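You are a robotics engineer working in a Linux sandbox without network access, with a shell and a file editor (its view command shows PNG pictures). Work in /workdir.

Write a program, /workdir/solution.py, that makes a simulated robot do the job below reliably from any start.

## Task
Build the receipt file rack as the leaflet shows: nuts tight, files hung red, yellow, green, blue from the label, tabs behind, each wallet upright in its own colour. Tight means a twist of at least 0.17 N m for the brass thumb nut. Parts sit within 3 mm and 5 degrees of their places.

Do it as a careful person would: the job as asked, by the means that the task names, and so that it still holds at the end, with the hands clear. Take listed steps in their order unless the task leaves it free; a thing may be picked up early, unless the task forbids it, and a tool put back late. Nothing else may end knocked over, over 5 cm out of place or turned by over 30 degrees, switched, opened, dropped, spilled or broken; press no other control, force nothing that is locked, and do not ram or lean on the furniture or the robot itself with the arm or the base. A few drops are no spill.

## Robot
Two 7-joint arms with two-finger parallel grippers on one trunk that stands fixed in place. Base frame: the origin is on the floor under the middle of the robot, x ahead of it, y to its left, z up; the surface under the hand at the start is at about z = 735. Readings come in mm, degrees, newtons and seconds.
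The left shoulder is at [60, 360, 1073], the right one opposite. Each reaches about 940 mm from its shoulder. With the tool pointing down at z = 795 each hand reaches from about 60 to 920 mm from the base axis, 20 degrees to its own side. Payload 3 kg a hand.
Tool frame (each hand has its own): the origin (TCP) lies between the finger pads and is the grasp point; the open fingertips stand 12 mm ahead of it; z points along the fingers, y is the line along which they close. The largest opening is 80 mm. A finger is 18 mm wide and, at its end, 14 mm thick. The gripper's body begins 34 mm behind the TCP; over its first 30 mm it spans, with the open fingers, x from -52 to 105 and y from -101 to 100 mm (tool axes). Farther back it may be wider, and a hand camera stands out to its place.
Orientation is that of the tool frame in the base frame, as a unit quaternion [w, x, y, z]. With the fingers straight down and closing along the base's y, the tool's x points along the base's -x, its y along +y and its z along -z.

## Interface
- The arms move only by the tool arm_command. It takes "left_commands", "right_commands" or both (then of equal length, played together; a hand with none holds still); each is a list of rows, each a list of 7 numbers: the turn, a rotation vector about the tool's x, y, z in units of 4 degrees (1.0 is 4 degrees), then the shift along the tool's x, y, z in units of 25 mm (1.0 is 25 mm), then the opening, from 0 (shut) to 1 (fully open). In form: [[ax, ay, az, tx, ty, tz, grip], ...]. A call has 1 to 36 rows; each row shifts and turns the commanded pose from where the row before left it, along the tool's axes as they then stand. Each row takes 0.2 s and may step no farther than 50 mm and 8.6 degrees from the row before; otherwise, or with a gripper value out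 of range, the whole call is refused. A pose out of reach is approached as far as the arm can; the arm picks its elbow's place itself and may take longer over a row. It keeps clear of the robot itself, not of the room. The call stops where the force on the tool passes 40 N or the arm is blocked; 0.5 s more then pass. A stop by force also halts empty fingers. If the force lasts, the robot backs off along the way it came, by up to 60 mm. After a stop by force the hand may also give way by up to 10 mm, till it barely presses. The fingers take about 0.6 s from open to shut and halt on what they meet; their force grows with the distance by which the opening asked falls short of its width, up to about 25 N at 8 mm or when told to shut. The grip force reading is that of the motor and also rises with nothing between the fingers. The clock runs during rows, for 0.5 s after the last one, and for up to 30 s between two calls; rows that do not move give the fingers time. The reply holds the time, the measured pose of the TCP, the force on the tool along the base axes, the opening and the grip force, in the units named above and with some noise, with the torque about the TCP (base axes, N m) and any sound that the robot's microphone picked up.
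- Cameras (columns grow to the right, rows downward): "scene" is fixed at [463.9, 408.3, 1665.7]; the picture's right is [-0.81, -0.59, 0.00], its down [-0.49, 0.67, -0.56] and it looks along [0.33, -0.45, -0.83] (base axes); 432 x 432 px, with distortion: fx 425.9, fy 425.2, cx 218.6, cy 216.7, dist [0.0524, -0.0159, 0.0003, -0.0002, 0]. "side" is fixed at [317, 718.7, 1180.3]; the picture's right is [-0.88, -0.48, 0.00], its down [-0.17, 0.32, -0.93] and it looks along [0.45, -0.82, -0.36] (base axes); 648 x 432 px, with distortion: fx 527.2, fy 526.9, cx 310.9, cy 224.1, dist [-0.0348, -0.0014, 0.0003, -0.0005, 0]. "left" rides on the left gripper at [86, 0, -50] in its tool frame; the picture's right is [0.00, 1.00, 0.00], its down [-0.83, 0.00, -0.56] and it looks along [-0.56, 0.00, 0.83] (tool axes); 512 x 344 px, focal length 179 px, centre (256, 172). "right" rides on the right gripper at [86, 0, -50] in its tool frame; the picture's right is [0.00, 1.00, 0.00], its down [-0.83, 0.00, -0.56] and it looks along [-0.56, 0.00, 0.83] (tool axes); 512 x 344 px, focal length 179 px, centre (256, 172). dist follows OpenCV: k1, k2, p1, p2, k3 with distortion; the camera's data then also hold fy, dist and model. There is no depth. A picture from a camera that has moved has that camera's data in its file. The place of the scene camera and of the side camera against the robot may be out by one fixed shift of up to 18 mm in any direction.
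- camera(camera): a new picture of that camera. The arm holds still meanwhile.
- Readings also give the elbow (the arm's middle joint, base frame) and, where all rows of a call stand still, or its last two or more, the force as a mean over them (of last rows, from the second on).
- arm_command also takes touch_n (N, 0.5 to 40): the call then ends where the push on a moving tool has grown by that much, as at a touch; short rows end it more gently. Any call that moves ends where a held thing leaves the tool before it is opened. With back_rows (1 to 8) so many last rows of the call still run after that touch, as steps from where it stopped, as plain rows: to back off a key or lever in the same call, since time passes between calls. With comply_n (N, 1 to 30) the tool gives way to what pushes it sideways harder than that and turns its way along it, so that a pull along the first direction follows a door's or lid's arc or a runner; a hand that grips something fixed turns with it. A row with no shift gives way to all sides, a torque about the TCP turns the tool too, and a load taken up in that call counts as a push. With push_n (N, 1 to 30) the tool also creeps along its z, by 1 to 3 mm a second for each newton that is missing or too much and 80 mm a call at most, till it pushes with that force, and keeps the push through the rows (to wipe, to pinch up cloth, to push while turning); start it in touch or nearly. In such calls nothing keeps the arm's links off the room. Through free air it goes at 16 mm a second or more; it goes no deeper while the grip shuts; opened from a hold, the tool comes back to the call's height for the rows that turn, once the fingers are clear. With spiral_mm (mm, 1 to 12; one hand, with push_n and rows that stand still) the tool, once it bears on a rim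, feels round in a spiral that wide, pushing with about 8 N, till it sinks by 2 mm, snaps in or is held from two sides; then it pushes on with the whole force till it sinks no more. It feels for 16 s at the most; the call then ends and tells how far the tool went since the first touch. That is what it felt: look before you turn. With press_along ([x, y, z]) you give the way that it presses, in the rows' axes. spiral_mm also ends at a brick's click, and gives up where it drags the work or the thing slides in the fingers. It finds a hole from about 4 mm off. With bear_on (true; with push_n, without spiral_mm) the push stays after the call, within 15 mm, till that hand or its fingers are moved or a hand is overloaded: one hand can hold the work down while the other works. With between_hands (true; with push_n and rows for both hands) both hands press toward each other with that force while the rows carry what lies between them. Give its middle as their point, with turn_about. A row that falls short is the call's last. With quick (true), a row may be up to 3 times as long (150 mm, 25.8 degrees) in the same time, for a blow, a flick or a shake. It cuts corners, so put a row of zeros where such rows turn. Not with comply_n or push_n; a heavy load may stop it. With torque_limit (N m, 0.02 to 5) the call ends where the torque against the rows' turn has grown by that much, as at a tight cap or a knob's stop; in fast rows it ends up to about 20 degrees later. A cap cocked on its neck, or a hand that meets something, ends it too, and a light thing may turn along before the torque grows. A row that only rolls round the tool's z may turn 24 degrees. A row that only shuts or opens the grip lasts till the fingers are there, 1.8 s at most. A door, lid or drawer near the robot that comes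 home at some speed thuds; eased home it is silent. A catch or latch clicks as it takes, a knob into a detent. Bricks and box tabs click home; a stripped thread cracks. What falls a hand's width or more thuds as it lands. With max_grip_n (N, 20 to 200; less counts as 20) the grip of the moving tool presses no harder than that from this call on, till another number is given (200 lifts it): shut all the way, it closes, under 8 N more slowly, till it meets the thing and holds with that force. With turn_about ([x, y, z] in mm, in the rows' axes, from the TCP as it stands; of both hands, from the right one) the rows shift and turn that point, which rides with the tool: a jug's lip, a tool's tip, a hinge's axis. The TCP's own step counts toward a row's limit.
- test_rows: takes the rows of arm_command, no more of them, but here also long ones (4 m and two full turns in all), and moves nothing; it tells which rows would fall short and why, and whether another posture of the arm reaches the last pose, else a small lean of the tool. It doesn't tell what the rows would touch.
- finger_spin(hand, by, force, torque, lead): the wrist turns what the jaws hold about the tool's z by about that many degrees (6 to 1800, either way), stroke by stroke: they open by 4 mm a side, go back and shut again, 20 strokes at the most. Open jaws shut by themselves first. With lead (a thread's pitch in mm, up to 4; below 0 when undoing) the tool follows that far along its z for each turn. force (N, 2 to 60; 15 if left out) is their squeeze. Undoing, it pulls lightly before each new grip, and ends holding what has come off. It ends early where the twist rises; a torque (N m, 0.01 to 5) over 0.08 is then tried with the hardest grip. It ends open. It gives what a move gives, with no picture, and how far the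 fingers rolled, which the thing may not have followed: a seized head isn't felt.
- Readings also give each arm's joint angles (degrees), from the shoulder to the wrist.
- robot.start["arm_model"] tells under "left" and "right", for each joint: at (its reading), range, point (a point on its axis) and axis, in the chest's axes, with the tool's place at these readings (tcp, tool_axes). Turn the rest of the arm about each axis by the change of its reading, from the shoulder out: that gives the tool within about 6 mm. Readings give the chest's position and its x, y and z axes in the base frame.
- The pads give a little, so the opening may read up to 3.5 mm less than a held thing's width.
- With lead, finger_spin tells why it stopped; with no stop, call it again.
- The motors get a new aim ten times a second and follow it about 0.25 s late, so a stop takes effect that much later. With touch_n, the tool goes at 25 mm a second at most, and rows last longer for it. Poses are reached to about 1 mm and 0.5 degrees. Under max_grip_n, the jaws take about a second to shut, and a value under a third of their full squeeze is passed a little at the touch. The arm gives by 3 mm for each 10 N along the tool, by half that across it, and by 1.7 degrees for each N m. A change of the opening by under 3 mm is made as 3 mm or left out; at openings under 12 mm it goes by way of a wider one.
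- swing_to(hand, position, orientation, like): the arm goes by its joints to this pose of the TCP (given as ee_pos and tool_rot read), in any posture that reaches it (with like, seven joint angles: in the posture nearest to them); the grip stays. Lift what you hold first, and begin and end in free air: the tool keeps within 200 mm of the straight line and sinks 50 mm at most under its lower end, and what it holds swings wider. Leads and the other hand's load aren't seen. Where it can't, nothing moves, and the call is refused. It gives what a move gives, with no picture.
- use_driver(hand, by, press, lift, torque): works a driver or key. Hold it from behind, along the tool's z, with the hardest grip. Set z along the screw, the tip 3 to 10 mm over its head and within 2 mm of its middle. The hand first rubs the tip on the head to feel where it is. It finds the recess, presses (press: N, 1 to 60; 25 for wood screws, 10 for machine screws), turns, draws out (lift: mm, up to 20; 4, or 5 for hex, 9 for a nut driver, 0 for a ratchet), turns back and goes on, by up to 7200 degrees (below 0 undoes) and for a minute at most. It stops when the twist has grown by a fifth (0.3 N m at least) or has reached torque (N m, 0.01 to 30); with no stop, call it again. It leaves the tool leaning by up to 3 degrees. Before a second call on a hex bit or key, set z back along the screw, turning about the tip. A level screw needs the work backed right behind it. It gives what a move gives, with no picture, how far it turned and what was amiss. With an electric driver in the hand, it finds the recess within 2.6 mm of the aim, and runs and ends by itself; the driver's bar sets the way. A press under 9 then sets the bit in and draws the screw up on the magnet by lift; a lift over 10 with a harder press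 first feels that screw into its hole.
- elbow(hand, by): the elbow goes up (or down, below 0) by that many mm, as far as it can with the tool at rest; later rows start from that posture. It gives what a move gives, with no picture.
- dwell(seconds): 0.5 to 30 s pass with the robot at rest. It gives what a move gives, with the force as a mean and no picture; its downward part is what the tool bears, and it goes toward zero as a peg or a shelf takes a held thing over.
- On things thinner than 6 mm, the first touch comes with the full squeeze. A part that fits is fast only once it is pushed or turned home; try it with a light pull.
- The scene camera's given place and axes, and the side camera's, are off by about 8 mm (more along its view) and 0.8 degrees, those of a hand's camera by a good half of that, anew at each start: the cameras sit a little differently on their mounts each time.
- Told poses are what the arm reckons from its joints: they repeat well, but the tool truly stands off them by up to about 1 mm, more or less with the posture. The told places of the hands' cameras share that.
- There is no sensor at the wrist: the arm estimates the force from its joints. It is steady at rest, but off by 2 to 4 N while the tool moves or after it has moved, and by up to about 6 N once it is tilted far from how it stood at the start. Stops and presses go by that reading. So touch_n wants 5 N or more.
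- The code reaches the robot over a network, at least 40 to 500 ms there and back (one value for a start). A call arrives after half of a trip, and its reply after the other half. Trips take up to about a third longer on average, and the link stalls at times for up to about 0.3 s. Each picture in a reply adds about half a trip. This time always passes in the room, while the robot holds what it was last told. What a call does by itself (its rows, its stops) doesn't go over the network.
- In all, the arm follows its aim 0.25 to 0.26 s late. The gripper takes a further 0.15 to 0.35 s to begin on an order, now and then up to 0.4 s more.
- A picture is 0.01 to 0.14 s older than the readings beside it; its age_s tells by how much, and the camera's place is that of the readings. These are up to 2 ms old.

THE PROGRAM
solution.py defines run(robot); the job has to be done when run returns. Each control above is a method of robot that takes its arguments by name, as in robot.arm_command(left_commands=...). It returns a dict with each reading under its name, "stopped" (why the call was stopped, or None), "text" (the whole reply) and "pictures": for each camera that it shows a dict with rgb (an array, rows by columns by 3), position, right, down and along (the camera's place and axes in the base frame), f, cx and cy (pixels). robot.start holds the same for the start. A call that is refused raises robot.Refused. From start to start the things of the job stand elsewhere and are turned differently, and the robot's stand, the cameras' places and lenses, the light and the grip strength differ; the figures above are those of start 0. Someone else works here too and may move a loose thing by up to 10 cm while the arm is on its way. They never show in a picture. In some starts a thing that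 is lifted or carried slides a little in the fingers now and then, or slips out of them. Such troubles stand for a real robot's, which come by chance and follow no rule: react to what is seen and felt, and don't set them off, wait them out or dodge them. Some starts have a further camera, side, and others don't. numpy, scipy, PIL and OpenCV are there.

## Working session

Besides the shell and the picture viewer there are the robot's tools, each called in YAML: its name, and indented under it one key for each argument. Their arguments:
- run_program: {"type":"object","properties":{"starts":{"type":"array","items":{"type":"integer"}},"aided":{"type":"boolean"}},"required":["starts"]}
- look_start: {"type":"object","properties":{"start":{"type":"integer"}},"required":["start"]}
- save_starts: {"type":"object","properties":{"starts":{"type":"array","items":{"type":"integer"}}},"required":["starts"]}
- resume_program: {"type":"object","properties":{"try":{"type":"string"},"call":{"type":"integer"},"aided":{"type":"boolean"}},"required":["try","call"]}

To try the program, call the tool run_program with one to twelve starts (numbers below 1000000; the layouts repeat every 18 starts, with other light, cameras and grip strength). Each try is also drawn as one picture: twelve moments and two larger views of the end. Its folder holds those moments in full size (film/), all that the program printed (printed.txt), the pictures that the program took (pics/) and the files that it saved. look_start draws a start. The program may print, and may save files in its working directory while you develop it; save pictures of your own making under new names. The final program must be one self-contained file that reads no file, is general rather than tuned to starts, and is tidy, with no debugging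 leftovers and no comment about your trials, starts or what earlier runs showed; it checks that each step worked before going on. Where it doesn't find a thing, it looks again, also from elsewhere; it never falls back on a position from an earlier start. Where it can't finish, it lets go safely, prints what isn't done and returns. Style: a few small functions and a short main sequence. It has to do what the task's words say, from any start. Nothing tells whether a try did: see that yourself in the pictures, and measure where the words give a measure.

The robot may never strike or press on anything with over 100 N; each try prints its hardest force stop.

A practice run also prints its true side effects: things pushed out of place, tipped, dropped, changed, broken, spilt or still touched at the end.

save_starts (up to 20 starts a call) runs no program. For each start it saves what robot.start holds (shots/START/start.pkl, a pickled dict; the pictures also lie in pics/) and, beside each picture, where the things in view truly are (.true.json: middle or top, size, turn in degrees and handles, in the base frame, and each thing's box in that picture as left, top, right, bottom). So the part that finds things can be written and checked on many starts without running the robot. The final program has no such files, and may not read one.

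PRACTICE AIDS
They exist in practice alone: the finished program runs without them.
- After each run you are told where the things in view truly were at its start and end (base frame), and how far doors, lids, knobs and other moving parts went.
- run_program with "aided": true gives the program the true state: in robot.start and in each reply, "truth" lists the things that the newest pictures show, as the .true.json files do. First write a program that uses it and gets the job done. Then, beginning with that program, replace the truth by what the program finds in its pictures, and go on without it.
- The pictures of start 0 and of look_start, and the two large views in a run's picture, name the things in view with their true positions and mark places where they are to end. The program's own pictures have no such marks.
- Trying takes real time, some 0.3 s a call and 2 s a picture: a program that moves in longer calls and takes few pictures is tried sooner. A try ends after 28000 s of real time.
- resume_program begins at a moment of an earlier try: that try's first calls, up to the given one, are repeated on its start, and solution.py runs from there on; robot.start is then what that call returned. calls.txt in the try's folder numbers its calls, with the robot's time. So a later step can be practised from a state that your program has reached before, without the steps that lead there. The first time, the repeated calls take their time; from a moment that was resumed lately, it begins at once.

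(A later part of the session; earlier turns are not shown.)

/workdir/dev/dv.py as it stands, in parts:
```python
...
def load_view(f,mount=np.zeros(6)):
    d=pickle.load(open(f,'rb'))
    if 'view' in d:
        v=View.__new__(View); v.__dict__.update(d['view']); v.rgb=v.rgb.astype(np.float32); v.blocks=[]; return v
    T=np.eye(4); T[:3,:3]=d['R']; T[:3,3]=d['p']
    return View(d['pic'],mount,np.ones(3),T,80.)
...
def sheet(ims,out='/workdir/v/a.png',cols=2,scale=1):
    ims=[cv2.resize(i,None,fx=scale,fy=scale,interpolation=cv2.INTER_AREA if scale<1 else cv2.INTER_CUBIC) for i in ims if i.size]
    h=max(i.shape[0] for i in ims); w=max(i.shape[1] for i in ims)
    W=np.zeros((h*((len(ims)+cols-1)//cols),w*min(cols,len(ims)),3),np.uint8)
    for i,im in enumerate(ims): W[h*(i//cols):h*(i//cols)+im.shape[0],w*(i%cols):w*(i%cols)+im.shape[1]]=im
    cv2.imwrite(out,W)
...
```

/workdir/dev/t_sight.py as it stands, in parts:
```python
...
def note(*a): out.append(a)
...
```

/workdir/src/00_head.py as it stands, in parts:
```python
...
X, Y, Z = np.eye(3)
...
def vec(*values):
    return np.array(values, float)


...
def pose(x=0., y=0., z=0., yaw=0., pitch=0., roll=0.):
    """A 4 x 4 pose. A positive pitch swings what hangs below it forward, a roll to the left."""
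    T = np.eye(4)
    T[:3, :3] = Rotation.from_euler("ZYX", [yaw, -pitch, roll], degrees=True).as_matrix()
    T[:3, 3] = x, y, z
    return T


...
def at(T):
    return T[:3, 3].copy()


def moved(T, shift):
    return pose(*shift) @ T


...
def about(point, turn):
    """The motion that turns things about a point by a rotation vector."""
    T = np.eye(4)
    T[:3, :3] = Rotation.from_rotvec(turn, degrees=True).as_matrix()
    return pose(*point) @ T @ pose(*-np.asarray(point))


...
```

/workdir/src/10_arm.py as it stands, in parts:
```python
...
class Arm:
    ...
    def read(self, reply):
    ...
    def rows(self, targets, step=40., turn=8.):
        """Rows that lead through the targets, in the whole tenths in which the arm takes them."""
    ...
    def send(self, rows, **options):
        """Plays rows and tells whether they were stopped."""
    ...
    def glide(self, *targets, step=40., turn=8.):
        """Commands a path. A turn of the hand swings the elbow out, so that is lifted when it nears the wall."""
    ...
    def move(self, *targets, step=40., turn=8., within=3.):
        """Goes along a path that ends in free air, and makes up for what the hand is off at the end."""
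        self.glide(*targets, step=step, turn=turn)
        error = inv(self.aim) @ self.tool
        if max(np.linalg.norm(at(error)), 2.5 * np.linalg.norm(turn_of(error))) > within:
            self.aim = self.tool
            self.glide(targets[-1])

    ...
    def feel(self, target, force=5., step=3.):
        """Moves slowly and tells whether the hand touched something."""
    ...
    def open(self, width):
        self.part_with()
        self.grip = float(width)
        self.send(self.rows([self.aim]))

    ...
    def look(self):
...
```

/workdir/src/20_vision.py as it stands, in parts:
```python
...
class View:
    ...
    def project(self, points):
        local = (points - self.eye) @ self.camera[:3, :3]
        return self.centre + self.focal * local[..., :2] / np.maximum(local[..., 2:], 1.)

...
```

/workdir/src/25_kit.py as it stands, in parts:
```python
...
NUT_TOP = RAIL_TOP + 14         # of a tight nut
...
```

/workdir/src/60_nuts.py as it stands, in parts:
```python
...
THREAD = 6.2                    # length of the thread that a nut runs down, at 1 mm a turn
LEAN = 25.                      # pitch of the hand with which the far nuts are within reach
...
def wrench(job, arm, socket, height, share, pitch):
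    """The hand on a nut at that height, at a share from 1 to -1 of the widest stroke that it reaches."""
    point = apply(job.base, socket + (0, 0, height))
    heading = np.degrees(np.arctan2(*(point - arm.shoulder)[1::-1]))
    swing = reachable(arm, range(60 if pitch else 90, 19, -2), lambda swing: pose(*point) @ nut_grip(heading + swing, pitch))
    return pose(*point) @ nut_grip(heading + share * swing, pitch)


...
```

```bash
cd /workdir && cat src/85_strays.py src/90_main.py; cat dev/hooks.py dev/cfg.py dev/fake.py
```

```text
# ---------------------------------------------------------------- finding a part that has slipped

FLIPS = [pose(), pose(yaw=180), pose(pitch=180), pose(roll=180)]
TURNS = {POST: [pose(yaw=yaw) for yaw in range(0, 360, 90)], NUT: [pose(yaw=yaw) for yaw in range(0, 360, 10)],
         WEIGHT: FLIPS, RAIL: FLIPS}        # about their middles, these leave the parts as good as they were
BOSSES = {POST: prism(circle(0, 3, ANY, 8)[:, :2], 13) + 13 * Z,
          NUT: prism(circle(0, 6.5, ANY, 12)[:, :2], 3.5) - 10.5 * Z}       # what tells top from bottom
POST_FACE = Part("post", "bright metal", box(1, 12, 152))       # a fallen post's other faces only mirror the ground


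def survey(job, point, rise):
    """Three views of a point, from about that high above it."""
    arm, things, views = job.use(job.left if point[1] > job.kit[1, 3] else job.right), obstacles(job), []
    things = np.vstack([things, [apply(job.loose, job.part.bulk)] if rise < 100 else things[:1]])
    arm.grip = 80.
    for back, aside in ((0, -1), (1.2, 0), (0, 1)):
        ideal = point + vec(-back, aside, 0) * (20 + rise / 4) + (20, 0, rise)
        shifts = sorted(grid((200, 25), (100, 25), (100, 25)) + (-200, 0, 100), key=np.linalg.norm)
        stands = (hand(*ideal + shift, 0, pitch) for shift in shifts for pitch in (0, 15))
        ways = ((route(job, arm, arm.aim, stand, 80, things), stand) for stand in stands)
        way, stand = next((choice for choice in ways if choice[0]), (None, None))
        if way is None:
            raise Trouble("no place is free to look from")
        arm.move(*way, stand)
        views.append(arm.look())
    alike = (job.part.colour, "yellow") if job.part is NUT else (job.part.colour,)
    for view in views:
        view.blocks = [(part.bulk, T) for part, T in job.others() if part.colour in alike]
        view.blocks += [(LEAFLET, job.kit), (TABLE_FRONT, job.kit), (LABEL, job.base)] * ("metal" in alike)
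    return views


def match(views, part, guess, radius):
    """The pose within a radius of a guess at which a part best explains the views, and whether it does so well."""
    rng, shape, size = np.random.default_rng(0), part.shape - at(part.middle), np.ptp(part.shape, axis=(0, 1))
    likes, sharps = [view.likeness(part.colour) for view in views], [view.sharpness() for view in views]
    centre, lever = guess @ part.middle, np.sqrt(size @ size - size ** 2)[::-1] / 115
    spots = (*at(centre)[:2], MAT + 90) + grid((radius, radius / 50), (radius, radius / 50), (96, 4))
    chance = np.prod([view.pick(like, spots) for view, like in zip(views, likes)], 0).astype(float) ** 2 + 1e-12
    T = np.tile(centre, (40000, 1, 1))
    T[1:, :3, 3] = rng.choice(spots, len(T) - 1, p=chance / chance.sum())
    T[10000:, :3, :3] = Rotation.random(len(T) - 10000, rng).as_matrix()
    for step in np.geomspace(min(12, size.max() / 8), .7, 16):
        full, plain = np.mean([fill(view, like, shape, T, max(2, step), 3) for view, like in zip(views, likes)], 0)
        edged = np.mean([np.subtract(*fill(view, sharp, shape, T, 0, 3)) for view, sharp in zip(views, sharps)], 0)
        corners = spread(T, shape.reshape(-1, 3))
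        beyond = np.maximum((500, -2000, MAT - 12) - corners, corners - (950, 2000, 1100)).clip(0).max((1, 2))
        order = np.argsort(beyond / 20 + .4 * np.abs(T[:, 2, :3]).sum(1) - full - plain - 2 * full * edged
                           + np.linalg.norm(T[:, :2, 3] - at(centre)[:2], axis=1) / 1000)
        kept, plain = T[order[:max(10, int(step * 20))]], plain[order[0]]
        noise = 2 * step * rng.standard_normal((1500, 6)) * rng.random((1500, 6)) ** 2 / np.r_[1, 1, 1, lever]
        T = np.concatenate([kept, rng.choice(kept, len(noise)) @ poses(noise)])
    T, edges = kept[0], [outline(shape, kept[0], view) for view in views]
    x, share = fit(views, lambda x, view: placed(edges[views.index(view)], T @ pose(*x)),
                   np.r_[2, 2, 2, np.minimum(2 / lever, 2)], (3, 2, 1.5))
    note("match", part.name, [view.call for view in views], six(T @ pose(*x)), full[order[0]], plain, share)  #dev
    return T @ pose(*x) @ inv(part.middle), plain > .4 and share > .45


def variants(part, T, turns):
    return [T @ part.middle @ turn @ inv(part.middle) for turn in turns]


def face_up(T):
    """The pose of a fallen post, rolled about its length till its x points up."""
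    return T @ pose(yaw=np.degrees(np.arctan2(T[2, 1], T[2, 0])))


def hunt(job, views):
    """Finds the part in work, however it lies. Of the poses that look alike, it has taken the one nearest to its last."""
    def unlikely(T):
        moves = np.linalg.norm(apply(T, part.shape[1]) - apply(job.loose, part.shape[1]), axis=1).mean()
        if part not in BOSSES:
            return moves
        seen = np.mean([support(view, outline(BOSSES[part], T, view), T[None]) for view in views[:3]])
        return moves - 2000 * seen

    part, last = job.part, job.loose
    T, found = match(views, part, last, 200)
    if found and part in BOSSES:
        job.loose = T
        views, job.loose = survey(job, at(T @ part.middle), 70) + views, last
        if part is POST and abs(T[2, 2]) < .65:
            T, found = match(views, POST_FACE, face_up(T) @ pose(6), 50)
            T = face_up(T) @ pose(-6)
        else:
            T, found = match(views, part, T, 25)
        note("boss", [np.mean([support(view, outline(BOSSES[part], U, view), U[None]) for view in views[:3]]).round(2) for U in variants(part, T, FLIPS)], six(T))  #dev
    if found:
        T = min(variants(part, T, FLIPS), key=unlikely)
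        job.loose = min(variants(part, T, TURNS.get(part, FLIPS[:1])), key=lambda T: angle(T, job.origin))
        note("hunted", part.name, six(job.loose), tilt_of(job.loose))  #dev
    return found


# ---------------------------------------------------------------- putting a part that has slipped to rights

HANDLES = {WEIGHT: [(x, 0, -6) for x in (0, -25, 25)], RAIL: [(x, 0, 0) for x in range(-60, 61, 30)],
           POST: [(0, 0, z) for z in range(-12, -150, -32)], NUT: [(0, 0, 0), (0, 0, -5)]}
BENCH = pose(-188, -270, -16)       # a free place on the mat for a fallen post


def homes(job):
    """Where the part in work can be taken on from, and then the stages on the way there."""
    if job.part is POST:
        return [place @ pose(0, 0, 0, yaw, 90) @ pose(z=76)
                for place in (job.kit @ BENCH, job.base @ pose(-55, 0, 6)) for yaw in (90, -90)]
    if job.part is NUT:
        return [job.kit @ HANDOVER @ pose(z=z - 5) @ pose(pitch=pitch) @ pose(z=5)
                for z, pitch in ((0, 0), (3, 30), (3, -30), (4, 105), (4, -105))]
    return [{WEIGHT: job.kit @ pose(-165, -270, 8), RAIL: job.kit @ pose(-190, 0, -8, 90)}.get(job.part, job.origin)]


def ready(job):
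    """Whether the usual steps can go on from where the part in work is."""
    T, (x, y, z) = job.loose, at(inv(job.kit) @ job.loose)
    if tilt_of(T) > (12 if job.part is NUT else 4):
        return False
    if job.part is WEIGHT:
        return abs(z - 8) < 3 and x < -80 and y < -150 or distance(T, job.base @ pose(*POCKET + (0, 0, 14))) < 3
    if job.part is POST:
        return any(fits(job, arm, T @ POST_GRIP, 40, obstacles(job)) for arm in (job.left, job.right))
    if job.part is RAIL:
        return abs(z + 8) < 3 and abs(y) < 25 and abs(abs(yaw_of(T)) - 90) < 10
    if job.part is NUT:
        return abs(z + 8) < 2.5 and x < -140 and (y > 80 or abs(y) < 25) or z > NUT_TOP - 4
    return True


def put_down(arm, way, end):
    arm.move(*way, moved(end, (0, 0, 8)), step=25)
    arm.feel(moved(end, (0, 0, -4)), 5, 2)
    arm.open(arm.width + 14)
    arm.glide(arm.aim @ pose(z=-35))


def put_back(job, arm):
    """Gets rid of the held part: at a home if there is a way, and else on what lies below."""
    for home in [job.kit @ BENCH @ pose(z=146)] if job.part is POST else homes(job):
        end = holding_at(arm, home)
        way = route(job, arm, arm.aim, end, arm.width, obstacles(job), arm.load)
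        if way and arm.follows(*way, end):
            return put_down(arm, way, end)
    try:
        arm.feel(moved(arm.aim, (0, 0, MAT - arm.aim[2, 3])))
    finally:
        arm.open(arm.width + 14)


def grips(job, home):
    """The ways to take the part and put it at a home, easiest first: the part's pose and the hand's in its frame."""
    part, choices = job.part, []
    leans = [pose(0, 0, 0, yaw, pitch) for yaw in (0, 180) for pitch in range(-180, 180, 5)]
    for T in sorted(variants(part, job.loose, TURNS[part]), key=lambda T: round(abs(T[2, 1]), 1))[:18]:
        for lean in leans * int(abs(T[2, 1]) < .3):
            ends = T @ lean, home @ lean
            if all(tilt_of(end) < 46 and end[0, 2] > -.52 for end in ends):
                cost = max(map(tilt_of, ends)) + sum(abs(yaw_of(end)) for end in ends) / 20 + 90 * abs(T[2, 1])
                choices += [(cost + np.linalg.norm(handle - at(part.middle)) / 8 + depth, T,
                             moved(lean, handle) @ DOWN @ pose(z=-depth))
                            for handle in HANDLES[part] for depth in (0, 4, 8, 12)]
    return [choice[1:] for choice in sorted(choices, key=lambda choice: choice[0])]


def pinch(job, arm, T, grip):
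    """Comes along the fingers to a part that lies anyhow, and takes hold."""
    before, arm.grip = T @ grip @ pose(z=-25), job.part.thickness + 12
    arm.move(raised(arm.aim, 1020), raised(before, 1020), before, within=1.5)
    if arm.feel(T @ grip, 6, 3) and distance(arm.aim, T @ grip) > 3:
        raise Trouble(f"the fingers came down on the {job.part.name}")
    arm.shut(job.part.thickness, inv(T) @ arm.aim)


def transfer(job):
    """Takes the part as it lies and puts it down at the first home to which one grip leads."""
    things, opening = obstacles(job), job.part.thickness + 12
    for home in homes(job):
        for T, grip in grips(job, home) * int(distance(home @ job.part.middle, job.loose @ job.part.middle) > 30
                                              or job.part is not POST):
            start, end, before = T @ grip, home @ grip, T @ grip @ pose(z=-25)
            for arm in (job.right, job.left):
                if not (fits(job, arm, start, opening, np.vstack([things, [apply(T, job.part.bulk)]]))
                        and all(fits(job, arm, tool, opening, things) for tool in (end, before, raised(before, 1020)))):
                    continue
                way = route(job, arm, start, end, opening, things, inv(grip))
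                if way and job.use(arm).follows(raised(arm.aim, 1020), raised(before, 1020), start, *way, end):
                    note("transfer", arm.name, six(start @ DOWN), six(end @ DOWN), at(grip), way[0][2, 3])  #dev
                    pinch(job, arm, T, grip)
                    return put_down(arm, way, holding_at(arm, home))
    raise Trouble(f"the {job.part.name} lies where the hands cannot take it")


def on_bench(job):
    """Whether the post lies across the mat, with room for the hand at its top."""
    x, y, z = at(inv(job.kit @ BENCH) @ job.loose @ POST.middle)
    return -24 < x < 9 and abs(y) < 70 and abs(z) < 4 and abs(job.loose[1, 2]) > .99


def erect_post(job):
    """Takes the lying post near its top with the hand leaning one way, and stands it up by leaning the other way."""
    arm = job.use(job.right)
    pinch(job, arm, face_up(job.loose) @ pose(yaw=180), hand(0, 0, -22, 0, 60) @ pose(z=-11.5))
    end = holding_at(arm, job.kit @ BENCH @ pose(0, 30, 146, -90))
    put_down(arm, (raised(arm.aim, MAT + 165), raised(end, MAT + 165)), end)


def right_wallet(job):
    """Stands a leaning wallet up between the open fingers, after pulling it out if its neighbour is in the way."""
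    arm, T = job.use(job.right), job.loose
    fork = hand(*apply(T, (-65, 0, 0)), yaw_of(T), 35)
    arm.grip = 36.
    if fits(job, arm, fork, arm.grip, obstacles(job)):
        upright = pose(*apply(T, (0, 0, -136))[:2], MAT + 136, yaw_of(T))
        arm.move(raised(arm.aim, 1000), raised(fork, 1000), moved(fork, (0, 0, 25)), within=1.5)
        if arm.feel(moved(fork, (0, 0, -6)), 5, 4):
            raise Trouble(f"the fingers came down on the {job.part.name}")
        arm.feel(moved(upright @ WALLET_GRIP, (0, 0, -3)), 8, 3)
        arm.shut(job.part.thickness, WALLET_GRIP)
        arm.open(28)
    else:
        behind = hand(*apply(T, (104, 0, -4)) + 12 * np.sign(-T[1, 2]) * Y, yaw_of(T), 15)
        arm.grip = 0.
        arm.move(raised(arm.aim, 1000), raised(behind, 1000), moved(behind, (0, 0, 30)), within=1.5)
        if arm.feel(behind, 5, 4):
            raise Trouble(f"there is no room behind the {job.part.name}")
        arm.feel(moved(behind, -55 * T[:3, 0]), 8, 4)
        job.loose = T @ pose(-42)
        arm.glide(moved(arm.aim, (8, 0, 0)))
    arm.glide(moved(arm.aim, (0, 0, 40)))


def recover(job, turn):
    """Frees the hands, finds the part in work and makes it ready for the usual steps."""
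    for arm in (job.left, job.right):
        arm.aim = arm.tool
        if arm.holding:
            put_back(job, arm)
        arm.open(min(80, arm.width + 8))
        park(arm)
    aside = vec(-40, 0, 0) * (turn % 2) + Y * (0, 0, 130, -130)[turn % 4]
    for _ in range(5 * (job.part is not None)):
        found = hunt(job, survey(job, vec(*at(job.loose @ job.part.middle)[:2], MAT + 30) + aside, 250))
        if ready(job):
            job.loose = pose(*at(job.loose), yaw_of(job.loose))
            return
        if not found:
            raise Trouble(f"the {job.part.name} is nowhere in sight")
        if job.part is POST and on_bench(job):
            erect_post(job)
        elif job.part in HANDLES:
            transfer(job)
        elif job.part in WALLETS.values() and tilt_of(job.loose) < 55:
            right_wallet(job)
        else:
            raise Trouble(f"the {job.part.name} has fallen over")
        aside = 0
    if job.part is not None:
        raise Trouble(f"the {job.part.name} cannot be put to rights")


# ---------------------------------------------------------------- the job

def steps(job):
    """The leaflet's steps: what each is called, the part that it fits, its function and that one's arguments."""
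    return [("checking the left camera", None, calibrate, job.left),
            ("checking the right camera", None, calibrate, job.right),
            ("drawing the base forward", None, draw_base),
            ("finding the parts", None, take_stock),
            ("the weight", WEIGHT, set_weight),
            ("the far left post", POST, set_post, FAR_LEFT),
            ("the near left post", POST, set_post, NEAR_LEFT),
            ("the near right post", POST, set_post, NEAR_RIGHT),
            ("the far right post", POST, set_post, FAR_RIGHT),
            ("the right rail", RAIL, set_rail, job.right),
            ("the left rail", RAIL, set_rail, job.left),
            ("the far left nut", NUT, set_nut, FAR_LEFT),
            ("the near left nut", NUT, set_nut, NEAR_LEFT),
            ("the far right nut", NUT, set_nut, FAR_RIGHT),
            ("the near right nut", NUT, set_nut, NEAR_RIGHT),
            *((f"the {part.name}", part, set_file) for part in FILES.values()),
            *((f"the {part.name}", part, set_wallet) for part in WALLETS.values())]


def issue(job, part):
    """Takes the next part of a kind off the stock; the weight and the nuts lie loose before the rows."""
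    kept = [index for index, (other, _) in enumerate(job.stock) if other is part]
    if kept:
        return job.stock.pop(kept[0])[1]
    return job.kit @ (pose(-150, -330, 8) if part is WEIGHT else pose(-170, 290, -8))


def attempt(job, name, part, step, *arguments):
    """Does a step, several times over if need be, and tells whether it worked."""
    job.part = part
    job.origin = job.loose = None if part is None else issue(job, part)
    for turn in range(7):
        try:
            if turn:
                recover(job, turn - 1)
            seat = step(job, *arguments)
            job.fitted += [(part, seat)] * (part is not None)
            return True
        except (Trouble, job.robot.Refused) as trouble:
            print(f"{name}: {trouble}")
            report(job)  #dev
    return False


def withdraw(job):
    """Lets go of what is held and takes both hands away."""
    for arm in (job.left, job.right):
        for _ in range(3):
            try:
                arm.aim = arm.tool
                if arm.holding:
                    put_back(job, arm)
                park(arm)
                break
            except (Trouble, job.robot.Refused) as trouble:
                print(f"withdrawing the {arm.name} arm: {trouble}")


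def run(robot):
    job = Job(robot)
    todo = steps(job)
    while todo and attempt(job, *todo[0]):
        todo.pop(0)
    withdraw(job)
    print("Not done: " + ", ".join(step[0] for step in todo) if todo else "The rack is built.")



# ---- dev hooks
import traceback, time as _time
RESUME=None; AT=None; FIRST=None; LAST=None; VERBOSE=False; STOPLEN=60
def experiment(job): pass
def before(job,i,step): pass
CALLS=[0]; _LOG=open('log.txt','w'); _P=print; _ELB=open('elbow.txt','w')
def note(*a):
    _P(f'[{CALLS[0]}]',*[np.round(x,2) if isinstance(x,(float,np.floating,np.ndarray)) else x for x in a],file=_LOG,flush=True)
def print(*a):
    _P(*a); note(*a)
class Counted:
    def __init__(s,r): s._r=r; s.start=r.start; s.Refused=r.Refused; s.last=r.start; s.truth={}
    def __getattr__(s,n):
        f=getattr(s._r,n)
        def g(**k):
            CALLS[0]+=1
            s.last=f(**k); return s.last
        return g
_send=Arm.send; DROP=[None,'']
def _logged(self,rows,**o):
    aim=self.aim
    if DROP[0] is not None and self.holding and not o and (DROP[1] in self.job.part.name):
        k=int(DROP[0]); DROP[0]-=len(rows)
        if k<len(rows) and k<34:
            DROP[0]=None; note('INJECT',self.job.part.name,k,len(rows))
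            cut=[list(r) for r in rows[:k+3]]; cut+=[[0]*7 for _ in range(k+3-len(cut))]
            for r in cut[k:k+2]: r[6]=min(1,(self.holding+10)/80)
            self.robot.arm_command(**{self.name+'_commands':cut}); rows=[[0]*7]+rows[k+3:]
            try: _send(self,rows[:1])
            except Trouble: self.aim=self.tool; raise
        else: DROP[0]=max(0,DROP[0])
    try: return _send(self,rows,**o)
    finally:
        r=self.robot.last
        print_=_P; print_(CALLS[0],self.name[0],six(self.tool@DOWN).round(0),'elbow',np.round(r[self.name+'_elbow']),'j',np.round(r[self.name+'_joint angles']),file=_ELB,flush=True)
        if VERBOSE or o or r['stopped']:
            note(' ',self.name[0],len(rows),' '.join(f'{k}={v}' for k,v in o.items() if k!='press_along'),'at',at(self.tool),'err',at(self.tool)-at(aim),turn_of(self.tool@inv(aim)).round(1),'f',self.force,'t',self.torque,'w',self.width,(r['stopped'] or '').replace('the force on the tool changed by as much as was asked','TOUCH').replace('stopped in ','')[:STOPLEN])
        extra=[l for l in r['text'].split('\n') if l.strip() and not l.startswith(('time_s','left_','right_','chest','left joints','right joints','stops so far','hardest press')) and l[:40] not in (r['stopped'] or '')]
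        if extra: note('   TEXT',' | '.join(extra)[:400])
Arm.send=_logged
_look=Arm.look
def _kept(self,*a,**k):
    v=_look(self,*a,**k); v.call=CALLS[0]
    d=dict(v.__dict__); d['rgb']=d['rgb'].astype(np.float16)
    pickle.dump(dict(view=d,truth=self.robot.last.get('truth')),open(f'v{CALLS[0]}.pkl','wb'))
    return v
Arm.look=_kept
def report(job):
    note('  where',' <- '.join(f'{f.name}:{f.lineno}' for f in traceback.extract_tb(sys.exc_info()[2])[::-1][:7]))
    try:
        for a in (job.left,job.right): note('REPORT',a.name,six(a.tool@DOWN).round(0),a.holding)
        r=job.robot.camera(camera='scene'); cv2.imwrite(f'scene{CALLS[0]}.png',r['pictures']['scene']['rgb'][...,::-1])
        pickle.dump(r.get('truth'),open(f'truth{CALLS[0]}.pkl','wb'))
        if job.part is not None: note('TRUTH',[(t['centre'],t['yaw'],t['tilt']) for t in r.get('truth') or [] if all(w in t['name'] for w in job.part.name.split())])
    except Exception as e: note('report failed',repr(e))
def save(job,name):
    job.right.send(job.right.rows([job.right.aim]))
    st=dict(calls=CALLS[0],job={k:v for k,v in job.__dict__.items() if k not in('robot','left','right')},
            arms={h:{k:v for k,v in getattr(job,h).__dict__.items() if k not in('robot','job','view')} for h in('left','right')})
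    _pk(open(f'ck_{name}.pkl','wb')).dump(st); note('== checkpoint',name,'call',CALLS[0],'t',job.robot.last['time_s'])
def run(robot):
    robot=Counted(robot)
    if RESUME:
        st=_upk(open('/workdir/runs/'+RESUME+'.pkl','rb')).load(); CALLS[0]=st['calls']
        job=Job.__new__(Job); job.__dict__.update(st['job']); job.robot=robot
        for h in('left','right'):
            a=Arm.__new__(Arm); a.__dict__.update(st['arms'][h]); a.robot=robot; a.job=job; a.joints=robot.start[h+'_joint angles']; setattr(job,h,a)
        if AT:
            CALLS[0]=AT
            for a in (job.left,job.right): a.read(robot.start); a.aim=a.tool; a.grip=a.width; a.holding=False
    else: job=Job(robot)
    try:
        S=steps(job)
        if FIRST!='-':
            for i in range(FIRST or 0,len(S) if LAST is None else LAST+1):
                before(job,i,S[i])
                if not attempt(job,*S[i]): print('NOT DONE',S[i][0]); break
                save(job,str(i))
            if LAST is None: withdraw(job)
        experiment(job)
    except Exception as e:
        note(' <- '.join(f'{f.name}:{f.lineno}' for f in traceback.extract_tb(e.__traceback__)[::-1][:6])); print('FAILED',repr(e)); report(job)
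    save(job,'end')
RESUME='044_start62/ck_a'; FIRST='-'
def experiment(job):
    arm=job.left; socket=FAR_LEFT
    for method in ('plain','press','spiral'):
      for off in ((0,0,0),(1,0,0),(0,-1.2,0),(-1.6,0,0),(0,1.8,0),(2.2,0,0)):
        def hold(height, share): return moved(wrench(job, arm, socket, NUT_TOP + THREAD + height, share, LEAN),off)
        arm.move(hold(5, .8), within=1)
        arm.feel(hold(-4, .8), 5, 2); z0=arm.tool[2,3]
        if method=='spiral': arm.press(arm.aim,8,spiral_mm=2); off=np.r_[(at(arm.tool)-at(hold(0,.8))+off)[:2],0]
        z1=arm.tool[2,3]
        if method=='plain': arm.glide(hold(-.5,-1),turn=8.5)
        else:
            end=about(at(arm.aim),-108*Z)@arm.aim
            arm.send(arm.rows([end],turn=8.5),push_n=6,press_along=(-Z@arm.aim[:3,:3]).tolist())
        z2=arm.tool[2,3]
        arm.aim=hold(-.5,-1)
        arm.aim=arm.tool; arm.glide(moved(arm.aim,(0,0,5))); v=arm.look()
        note('TRIAL',method,vec(*off),vec(z0,z1,z2)-930,v.call,arm.force)
        arm.move(hold(0,-1)); arm.glide(hold(.3,1),turn=8.5); arm.glide(hold(8,1))
exec(open('/workdir/dev/cases.py').read())
import time,warnings; warnings.simplefilter('ignore')
class FR:
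    Refused=RuntimeError; last={'time_s':0}
    start=pickle.load(open('/workdir/shots/0/start.pkl','rb'))
def _send(self,rows,**o):
    self.tool=self.aim; return False
Arm.send=_send; Arm.follows=lambda s,*t:True; Arm.swing=lambda s,T:setattr(s,"aim",T); Job.elbow_room=lambda j,a:999
def _shut(self,t,g): self.holding,self.load,self.width=t,inv(g),t
Arm.shut=_shut
def fake(yb=14,nposts=0,rails=0,part=POST):
    job=Job(FR()); job.kit=pose(800,yb,766); job.base=pose(772,yb,766)
    job.stock=[*((POST, job.kit @ pose(x, -182, 130)) for x in (-80, -25, 30, 85)[nposts+(part is POST):]),*((RAIL, job.kit @ pose(x, 0, -8, 90)) for x in (-190, -143)[rails+(part is RAIL):])]
    job.stock+=[(FILES[c],job.kit@pose(-5,207+66*i,103)) for i,c in enumerate(('green','red','blue','yellow'))]
    job.stock+=[(WALLETS[c],job.kit@pose(10,-245-52*i,114)) for i,c in enumerate(('green','red','blue','yellow')) if WALLETS[c] is not part]
    job.fitted=[(WEIGHT,pose(30,0,14,90))]*(part is not WEIGHT)+[(POST,pose(*s+(0,0,136))) for s in (FAR_LEFT,NEAR_LEFT,NEAR_RIGHT,FAR_RIGHT)[:nposts]]+[(RAIL,pose(0,y,142)) for y in (-106,106)[:rails]]
    job.part=part; job.origin=job.kit
    for a in (job.left,job.right): a.aim=a.tool=hand(480,a.side*350,1040)
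    return job
def go(job,T,n=4):
    job.loose=T; t0=time.time(); print('--',job.part.name,(six(T)-np.r_[0,job.kit[1,3],0,0,0,0]).round(),len(job.fitted))
    for _ in range(n):
        job.loose=min(variants(job.part,job.loose,TURNS[job.part]),key=lambda T:angle(T,job.origin))
        if ready(job): print('   ready',round(time.time()-t0,1)); return
        try: erect_post(job) if job.part is POST and on_bench(job) else transfer(job)
        except Trouble as e: print('   X',e,round(time.time()-t0,1)); return
        job.loose=moved(job.loose,(0,0,4)); print('     ->',six(job.loose).round())
        if job.part is NUT:
            t=tilt_of(job.loose); job.loose=job.kit@HANDOVER@(pose() if t<60 else pose(z=-3,pitch=90))
def note(*a):
    if a[0]=='transfer': print('  ',a[1],a[2].round(),a[3].round(),a[4].round(),round(a[5]))
```

View /workdir/start0/pics/000_scene.png

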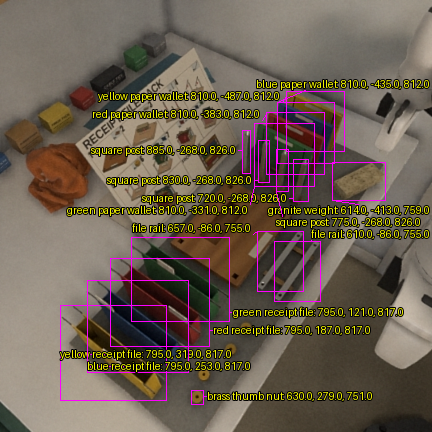

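```bash
cd /workdir && for d in runs/042_*; do echo $d; grep -A3 "nut on" $d/log.txt | grep -E "nut on|\] nut [0-9]" | cut -c1-110; done; cat dev/dv.py | head -40; ls runs/045*/ | head -30; cat dev/build.sh
```

```text
runs/042_start46
[313] nut on [  0.12   0.94 161.8 ] -0.27
[317] nut 317 [ -0.25  -0.82 161.55] 0.77 0.82
[328] nut 328 [ -0.11  -0.36 159.01] 0.76 0.75
[339] nut 339 [ -0.13  -0.42 156.76] 0.76 0.75
[378] nut on [  0.13  -0.49 160.99] -0.47
[382] nut 382 [  0.09   0.24 161.26] 0.79 0.77
[393] nut 393 [ -0.25  -0.64 157.83] 0.79 0.77
[402] nut 402 [  0.33   0.84 155.71] 0.81 0.77
[454] nut on [  0.62   0.04 162.16] -1.46
[458] nut 458 [ -0.01   0.02 161.46] 0.81 0.73
[469] nut 469 [ -0.14   0.42 158.98] 0.79 0.8
[480] nut 480 [ -0.03   0.08 156.52] 0.8 0.68
[548] nut on [  1.01   0.22 161.82] 0.38
[552] nut 552 [ -0.06   0.13 161.44] 0.78 0.68
[565] nut 565 [  0.05  -0.11 158.  ] 0.76 0.73
[575] nut 575 [  0.07  -0.17 155.82] 0.87 0.61
runs/042_start47
[309] nut on [ -0.41   0.07 162.41] -0.12
[313] nut 313 [ -0.12  -0.39 161.78] 0.79 0.82
[324] nut 324 [ -0.09  -0.28 159.65] 0.79 0.77
[335] nut 335 [ -0.1   -0.31 157.1 ] 0.82 0.75
[374] nut on [  0.11  -0.22 162.5 ] -0.31
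[378] nut 378 [  0.39   1.02 161.98] 0.8 0.73
[389] nut 389 [  0.04   0.09 158.51] 0.79 0.73
[398] nut 398 [  0.37   0.97 156.39] 0.81 0.73
runs/042_start48
runs/042_start51
runs/042_start53
[298] nut on [  0.53   0.64 161.62] -0.23
[302] nut 302 [ -0.07  -0.18 161.76] 0.78 0.73
[313] nut 313 [ -0.03  -0.08 159.47] 0.77 0.82
[324] nut 324 [ -0.01  -0.03 157.36] 0.83 0.73
[366] nut on [  0.14   0.89 161.57] 0.72
[370] nut 370 [ -0.16  -0.35 161.53] 0.79 0.73
[381] nut 381 [ -0.02  -0.04 158.05] 0.83 0.59
[389] nut 389 [ -0.23  -0.5  155.96] 0.81 0.8
[440] nut on [  0.03  -0.1  162.01] -0.75
[444] nut 444 [  0.03  -0.11 161.64] 0.78 0.86
[455] nut 455 [  0.17  -0.62 159.26] 0.76 0.7
[466] nut 466 [  0.06  -0.22 156.88] 0.77 0.75
[523] nut on [  0.53   0.09 162.1 ] -0.85
[527] nut 527 [  0.09  -0.25 161.52] 0.81 0.8
[540] nut 540 [  0.19  -0.53 157.99] 0.79 0.8
[550] nut 550 [  0.12  -0.34 156.19] 0.76 0.84
runs/042_start54
runs/042_start56
[318] nut on [ -0.22   0.61 161.91] 0.9
[322] nut 322 [ -0.52  -1.24 161.56] 0.78 0.73
[333] nut 333 [ -0.61  -1.43 160.06] 0.83 0.75
[344] nut 344 [ -0.55  -1.3  158.64] 0.78 0.68
[397] nut on [ -0.14   0.49 162.15] -1.44
[401] nut 401 [  0.12   0.23 161.58] 0.77 0.82
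[412] nut 412 [  0.39   0.72 157.93] 0.79 0.8
[420] nut 420 [  0.49   0.88 156.03] 0.8 0.75
[471] nut on [  0.63  -0.2  161.74] -0.12
[475] nut 475 [ -0.18   0.88 161.83] 0.78 0.7
[486] nut 486 [ -0.21   0.97 159.65] 0.78 0.75
[497] nut 497 [ -0.21   0.96 157.19] 0.78 0.66
[587] nut on [  1.07  -0.4  161.7 ] -0.19
[591] nut 591 [ -0.1    0.35 161.84] 0.77 0.75
[603] nut 603 [  0.19  -0.71 158.34] 0.77 0.73
[613] nut 613 [  0.02  -0.07 156.27] 0.74 0.8
runs/042_start57
runs/042_start58
[326] nut on [ -0.39  -0.34 161.79] -0.0
[330] nut 330 [ -0.08  -0.21 161.4 ] 0.8 0.86
[341] nut 341 [ -0.03  -0.07 159.53] 0.78 0.77
[352] nut 352 [  0.05   0.13 157.19] 0.78 0.66
[393] nut on [ -0.34   1.14 161.56] 0.72
[397] nut 397 [  0.21   0.46 161.52] 0.78 0.91
[408] nut 408 [  0.38   0.83 157.99] 0.8 0.84
[416] nut 416 [  0.22   0.47 156.26] 0.78 0.8
[467] nut on [  0.4    0.14 162.11] -0.2
[471] nut 471 [  0.08  -0.31 161.41] 0.76 0.68
[482] nut 482 [  0.12  -0.42 158.97] 0.79 0.61
[493] nut 493 [ -0.07   0.23 157.07] 0.79 0.66
[552] nut on [ -0.5   -0.07 161.98] 0.74
[556] nut 556 [  0.12  -0.35 161.62] 0.78 0.84
[569] nut 569 [  0.26  -0.73 157.95] 0.82 0.73
[579] nut 579 [  0.02  -0.05 153.63] 0.89 0.48
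runs/042_start62
[300] nut on [  0.26   0.13 162.78] -0.03
[304] nut 304 [  0.33   1.38 163.59] 0.67 0.34
[494] nut on [  0.24   0.01 163.39] 1.26
[498] nut 498 [  0.29   1.25 160.03] 0.07 0.41
# dev helpers (appended after the src files)
import pickle, os, sys, glob
np.set_printoptions(precision=2,suppress=True,linewidth=200)
def load_view(f,mount=np.zeros(6)):
    d=pickle.load(open(f,'rb'))
    if 'view' in d:
        v=View.__new__(View); v.__dict__.update(d['view']); v.rgb=v.rgb.astype(np.float32); v.blocks=[]; return v
    T=np.eye(4); T[:3,:3]=d['R']; T[:3,3]=d['p']
    return View(d['pic'],mount,np.ones(3),T,80.)
def draw(v,E=None,s=3,box=None,gain=1.3,E2=None):
    im=cv2.resize(np.clip(v.rgb[...,::-1]*gain,0,255).astype(np.uint8),None,fx=s,fy=s,interpolation=cv2.INTER_CUBIC)
    for F,col in ((E,(0,255,255)),(E2,(255,0,255))):
        if F is None: continue
        u=v.project(F[:,:3]); ok=v.shows(F[:,:3])
        for p,o in zip(u,ok):
            if np.abs(p).max()<2000: cv2.circle(im,tuple(int(round(c*16)) for c in (p+.5)*s-.5),16,col if o else (0,0,255),-1,cv2.LINE_AA,4)
    if box is not None:
        u=v.project(E[:,:3])
        lo=(np.clip(u.min(0)-box,0,None).astype(int)*s).astype(int); hi=((u.max(0)+box).astype(int)*s).astype(int)
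        im=im[lo[1]:hi[1],lo[0]:hi[0]]
    return np.ascontiguousarray(im[::-1,::-1])
def sheet(ims,out='/workdir/v/a.png',cols=2,scale=1):
    ims=[cv2.resize(i,None,fx=scale,fy=scale,interpolation=cv2.INTER_AREA if scale<1 else cv2.INTER_CUBIC) for i in ims if i.size]
    h=max(i.shape[0] for i in ims); w=max(i.shape[1] for i in ims)
    W=np.zeros((h*((len(ims)+cols-1)//cols),w*min(cols,len(ims)),3),np.uint8)
    for i,im in enumerate(ims): W[h*(i//cols):h*(i//cols)+im.shape[0],w*(i%cols):w*(i%cols)+im.shape[1]]=im
    cv2.imwrite(out,W)
def six(T):
    a=Rotation.from_matrix(T[:3,:3]).as_euler('ZYX',degrees=True)
    return np.r_[at(T),a[0],-a[1],a[2]]
def note(*a): print(*[np.round(x,2) if isinstance(x,(float,np.floating,np.ndarray)) else x for x in a])
def V(run,n): return load_view(sorted(glob.glob(f'/workdir/runs/{run}*'))[-1]+f'/v{n}.pkl')
class _pk(pickle.Pickler):
    def persistent_id(s,o): return o.name if isinstance(o,Part) else None
class _upk(pickle.Unpickler):
    def persistent_load(s,n):
        L=[p for g in list(globals().values()) for p in (g.values() if isinstance(g,dict) else g if isinstance(g,list) else [g]) if isinstance(p,Part)]
        return [p for p in L if p.name==n][0]
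def CK(run,n): return _upk(open(sorted(glob.glob(f'/workdir/runs/{run}*'))[-1]+f'/ck_{n}.pkl','rb')).load()
calls.txt
ck_end.pkl
elbow.txt
film
film.png
log.txt
pics
printed.txt
solution.py
v305.pkl
v315.pkl
v325.pkl
v334.pkl
v344.pkl
v354.pkl
v364.pkl
v374.pkl
v384.pkl
v394.pkl
v404.pkl
v414.pkl
v425.pkl
v436.pkl
v447.pkl
v458.pkl
v470.pkl
v482.pkl
#!/bin/bash
cd /workdir
if [ "$1" = final ]; then cat src/*.py | grep -v '#dev$' | python3 -c "import sys; print(sys.stdin.read().rstrip())" > solution.py
else cat src/*.py dev/dv.py dev/hooks.py dev/cfg.py > solution.py; fi
python3 -m py_compile solution.py && wc -l solution.py
```

```bash
cd /workdir && cat dev/zoom.py dev/pics.py dev/env.py; grep -B6 -A3 "nut on" runs/042_start62/log.txt | head -14 | cut -c1-200; ls runs/042_start62/v29*.pkl runs/042_start62/v30*.pkl; ls runs/045_start62/v3*.pkl
```

```text
import sys
exec(open('/workdir/dev/env.py').read())
ims=[]
for n in sys.argv[2:]:
    r,n=n.split(':') if ':' in n else (sys.argv[1],n)
    v=V(r,int(n)); u=v.project(at(v.tool@pose(z=8))).astype(int)
    im=np.clip(v.rgb[u[1]-42:u[1]+28,u[0]-40:u[0]+40,::-1]*1.5,0,255).astype(np.uint8)[::-1,::-1]
    im=cv2.resize(im,None,fx=3,fy=3,interpolation=cv2.INTER_CUBIC); cv2.putText(im,n,(5,15),0,.5,(0,255,255),1); ims.append(im)
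sheet(ims,cols=6)
import sys
exec(open('/workdir/dev/env.py').read())
run=sorted(glob.glob('/workdir/runs/'+sys.argv[1]+'*'))[-1]
ims=[]
for n in sys.argv[2:]:
    im=draw(load_view(f'{run}/v{n}.pkl'),s=1,gain=1.4); cv2.putText(im,n,(4,16),0,.5,(0,255,255)); ims.append(im)
sheet(ims,cols=2 if len(ims) in(2,4) else 3,scale=1 if len(ims)>4 else 1.3 if len(ims)>1 else 2)
import glob as _g
for _f in sorted(_g.glob('/workdir/src/*.py'))+['/workdir/dev/dv.py']:
    exec(compile(open(_f).read(),_f,'exec'))
[289] locate nut 289 [622.46 358.36 758.     0.04] 0.92 0.84
[289] crowd [1.1  1.05 0.01 0.01 0.   0.   0.   0.01 1.01 1.05 1.1 ]
[291]   l 5 touch_n=6 at [622.7  359.2  760.48] err [0.25 0.84 0.02] [-0.1 -0.1 -0. ] f [ 0.2 -0.2 -0.1] t [ 0.27 -0.11  0.1 ] w 29.7 
[297] sight nut 297 [ 0.    0.23  0.03  0.   -0.    0.03] 0.77
[297] base 297 [772.14  62.66 766.02   0.07] 0.87
[300]   l 5 touch_n=5 at [854.4  168.7  931.28] err [ 0.33 -0.06  4.56] [-0.2 -0.1  0.3] f [1.2 2.4 0.1] t [ 0.03 -0.05  0.01] w 21.1 row 5 (left hand): TOUCH; the commanded pose now lies on the
[300] nut on [  0.26   0.13 162.78] -0.03
[304] nut 304 [  0.33   1.38 163.59] 0.67 0.34
[304] the far left nut: the nut is not on its stud
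[304]   where nut_height:1071 <- tighten:1111 <- set_nut:1133 <- attempt:1562
--
[483] locate nut 483 [621.21  63.14 759.24   0.01] 1.0 0.95
[483] crowd [0.09 0.05 0.02 0.01 0.   0.   0.   0.01 0.02 0.05 0.09]
[485]   l 5 touch_n=6 at [620.7   64.1  762.48] err [-0.48  0.92  0.71] [-0.2 -0.2 -0.1] f [ 0.4  1.6 -0.8] t [ 0.22 -0.07 -0.12] w 29.0 
runs/042_start62/v29.pkl
runs/042_start62/v297.pkl
runs/042_start62/v304.pkl
runs/045_start62/v305.pkl
runs/045_start62/v315.pkl
runs/045_start62/v325.pkl
runs/045_start62/v334.pkl
runs/045_start62/v344.pkl
runs/045_start62/v354.pkl
runs/045_start62/v364.pkl
runs/045_start62/v374.pkl
runs/045_start62/v384.pkl
runs/045_start62/v394.pkl
```

```bash
cd /workdir && cat > /tmp/z.py <<'E'
exec(open('/workdir/dev/env.py').read())
ims=[]
for r,n in (('042_start62',297),('042_start62',304),('042_start46',310),('042_start46',375),('042_start46',451),('042_start46',545)):
    fs=sorted(glob.glob(f'/workdir/runs/{r}/v*.pkl'),key=lambda f:abs(int(f.split('/v')[-1][:-4])-n))
    v=load_view(fs[0]); u=v.project(at(v.tool@pose(z=8))).astype(int)
    im=np.clip(v.rgb[u[1]-75:u[1]+30,u[0]-50:u[0]+50,::-1]*1.5,0,255).astype(np.uint8)[::-1,::-1]
    im=cv2.resize(im,None,fx=4,fy=4,interpolation=cv2.INTER_CUBIC); cv2.putText(im,fs[0][-16:],(5,15),0,.5,(0,255,255),1); ims.append(im)
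sheet(ims,cols=3)
E
python3 /tmp/z.py
```

```text
(no output)
```

View /workdir/v/a.png

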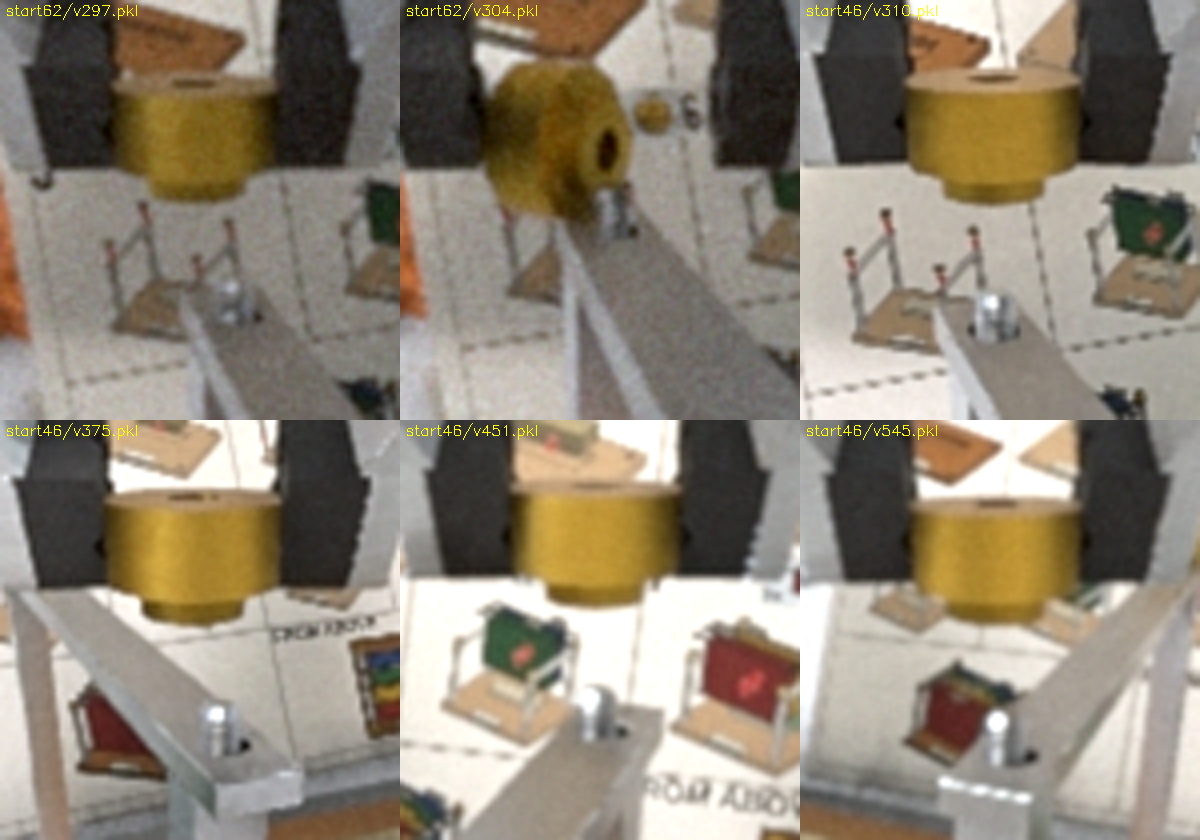

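```bash
cd /workdir && cat > dev/cfg.py <<'E'
RESUME='044_start62/ck_a'; FIRST='-'
def trial(job,method,off,h=-.5):
        arm=job.left; socket=FAR_LEFT
        def hold(height, share): return moved(wrench(job, arm, socket, NUT_TOP + THREAD + height, share, LEAN),off)
        arm.move(hold(5, .8), within=1)
        arm.feel(hold(-4 if method=='press' else h, .8), 5, 2); z0=arm.tool[2,3]
        if method=='plain': arm.glide(hold(h,-1),turn=8.5)
        else:
            end=about(at(arm.aim),-108*Z)@arm.aim
            arm.send(arm.rows([end],turn=8.5),push_n=6,press_along=(-Z@arm.aim[:3,:3]).tolist())
        z2=arm.tool[2,3]; v0=arm.look()
        arm.aim=arm.tool; arm.glide(moved(arm.aim,(0,0,6))); v=arm.look()
        note('TRIAL',method,vec(*off),h,vec(z0,z2)-930,v0.call,v.call,arm.force)
        arm.glide(hold(6,0),hold(6,.8))
def experiment(job):
    note(os.getcwd())
    n=int(open('/workdir/dev/mode.txt').read())
    if n==0:
        for h in (2.5,2,1.5,1,.5,0,-.5,-1): trial(job,'plain',(0,0,0),h)
    else:
        for r in (4,3.2,2.6,2,1.5,1): trial(job,'press',(0,-r,0))
E
echo 0 > dev/mode.txt; dev/build.sh dev
```

```text
1738 solution.py
```

resume_program:
  try: "044_start62"
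  call: 298
  aided: true

```text
start 62: the program ran to its end; ended at 570 s after 78 calls; force stops 0; side effects: fr nut1 is still touched; picture: runs/046_start62/film.png
truly, at the start (base frame, mm): granite weight middle [623.0, -286.0, 759.0], turned -12.0 degrees; square post middle [720.0, -118.0, 826.0], turned -90.0 degrees; square post middle [775.0, -118.0, 826.0], turned -90.0 degrees; square post middle [830.0, -118.0, 826.0], turned -90.0 degrees; square post middle [885.0, -118.0, 826.0], turned -90.0 degrees; file rail middle [610.0, 64.0, 755.0], turned -90.0 degrees; file rail middle [657.0, 64.0, 755.0], turned -90.0 degrees; red receipt file middle [795.0, 337.0, 817.0], turned 0.0 degrees; red paper wallet middle [810.0, -233.0, 812.0], turned 0.0 degrees; yellow receipt file middle [795.0, 469.0, 817.0], turned 0.0 degrees; yellow paper wallet middle [810.0, -337.0, 812.0], turned 0.0 degrees; green receipt file middle [795.0, 271.0, 817.0], turned 0.0 degrees; green paper wallet middle [810.0, -181.0, 812.0], turned 0.0 degrees; blue receipt file middle [795.0, 403.0, 817.0], turned 0.0 degrees; blue paper wallet middle [810.0, -285.0, 812.0], turned 0.0 degrees; brass thumb nut middle [630.0, 429.0, 751.0], turned -90.0 degrees
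truly, at the end (base frame, mm): granite weight middle [803.0, 64.0, 765.0], turned 90.0 degrees; square post middle [854.0, 169.0, 836.0], turned -87.0 degrees; square post middle [690.0, 169.0, 832.0], turned -90.0 degrees; square post middle [690.0, -43.0, 832.0], turned -90.0 degrees; square post middle [854.0, -43.0, 832.0], turned -90.0 degrees; file rail middle [772.0, -41.0, 905.0], turned 180.0 degrees; file rail middle [771.0, 168.0, 907.0], turned 0.0 degrees; red receipt file middle [795.0, 337.0, 817.0], turned 0.0 degrees; red paper wallet middle [810.0, -233.0, 812.0], turned 0.0 degrees; yellow receipt file middle [795.0, 469.0, 817.0], turned 0.0 degrees; yellow paper wallet middle [810.0, -337.0, 812.0], turned 0.0 degrees; green receipt file middle [795.0, 271.0, 817.0], turned 0.0 degrees; green paper wallet middle [810.0, -181.0, 812.0], turned 0.0 degrees; blue receipt file middle [795.0, 403.0, 817.0], turned 0.0 degrees; blue paper wallet middle [810.0, -285.0, 812.0], turned 0.0 degrees; brass thumb nut middle [630.0, 429.0, 751.0], turned -90.0 degrees
```

```bash
cd /workdir && echo 1 > dev/mode.txt; grep -E "TRIAL|workdir|tmp|FAIL" runs/046*/log.txt
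```

```text
[298] /workdir/runs/046_start62
[307] TRIAL plain [0. 0. 0.] 2.5 [2.88 2.88] 304 307 [ 0.8  0.3 -1.6]
[316] TRIAL plain [0. 0. 0.] 2 [2.58 3.38] 313 316 [ 0.9  1.5 -1.7]
[325] TRIAL plain [0. 0. 0.] 1.5 [1.18 1.38] 322 325 [ 0.3  0.  -2.5]
[335] TRIAL plain [0. 0. 0.] 1 [1.38 1.58] 332 335 [ 1.5  1.2 -2.6]
[344] TRIAL plain [0. 0. 0.] 0.5 [1.48 1.18] 341 344 [ 0.4  2.4 -3.2]
[354] TRIAL plain [0. 0. 0.] 0 [1.78 1.28] 351 354 [ 0.2  1.1 -2.1]
[364] TRIAL plain [0. 0. 0.] -0.5 [1.58 1.48] 361 364 [ 0.5  0.3 -2.7]
[374] TRIAL plain [0. 0. 0.] -1 [1.78 1.48] 371 374 [ 0.5  0.1 -2.3]
```

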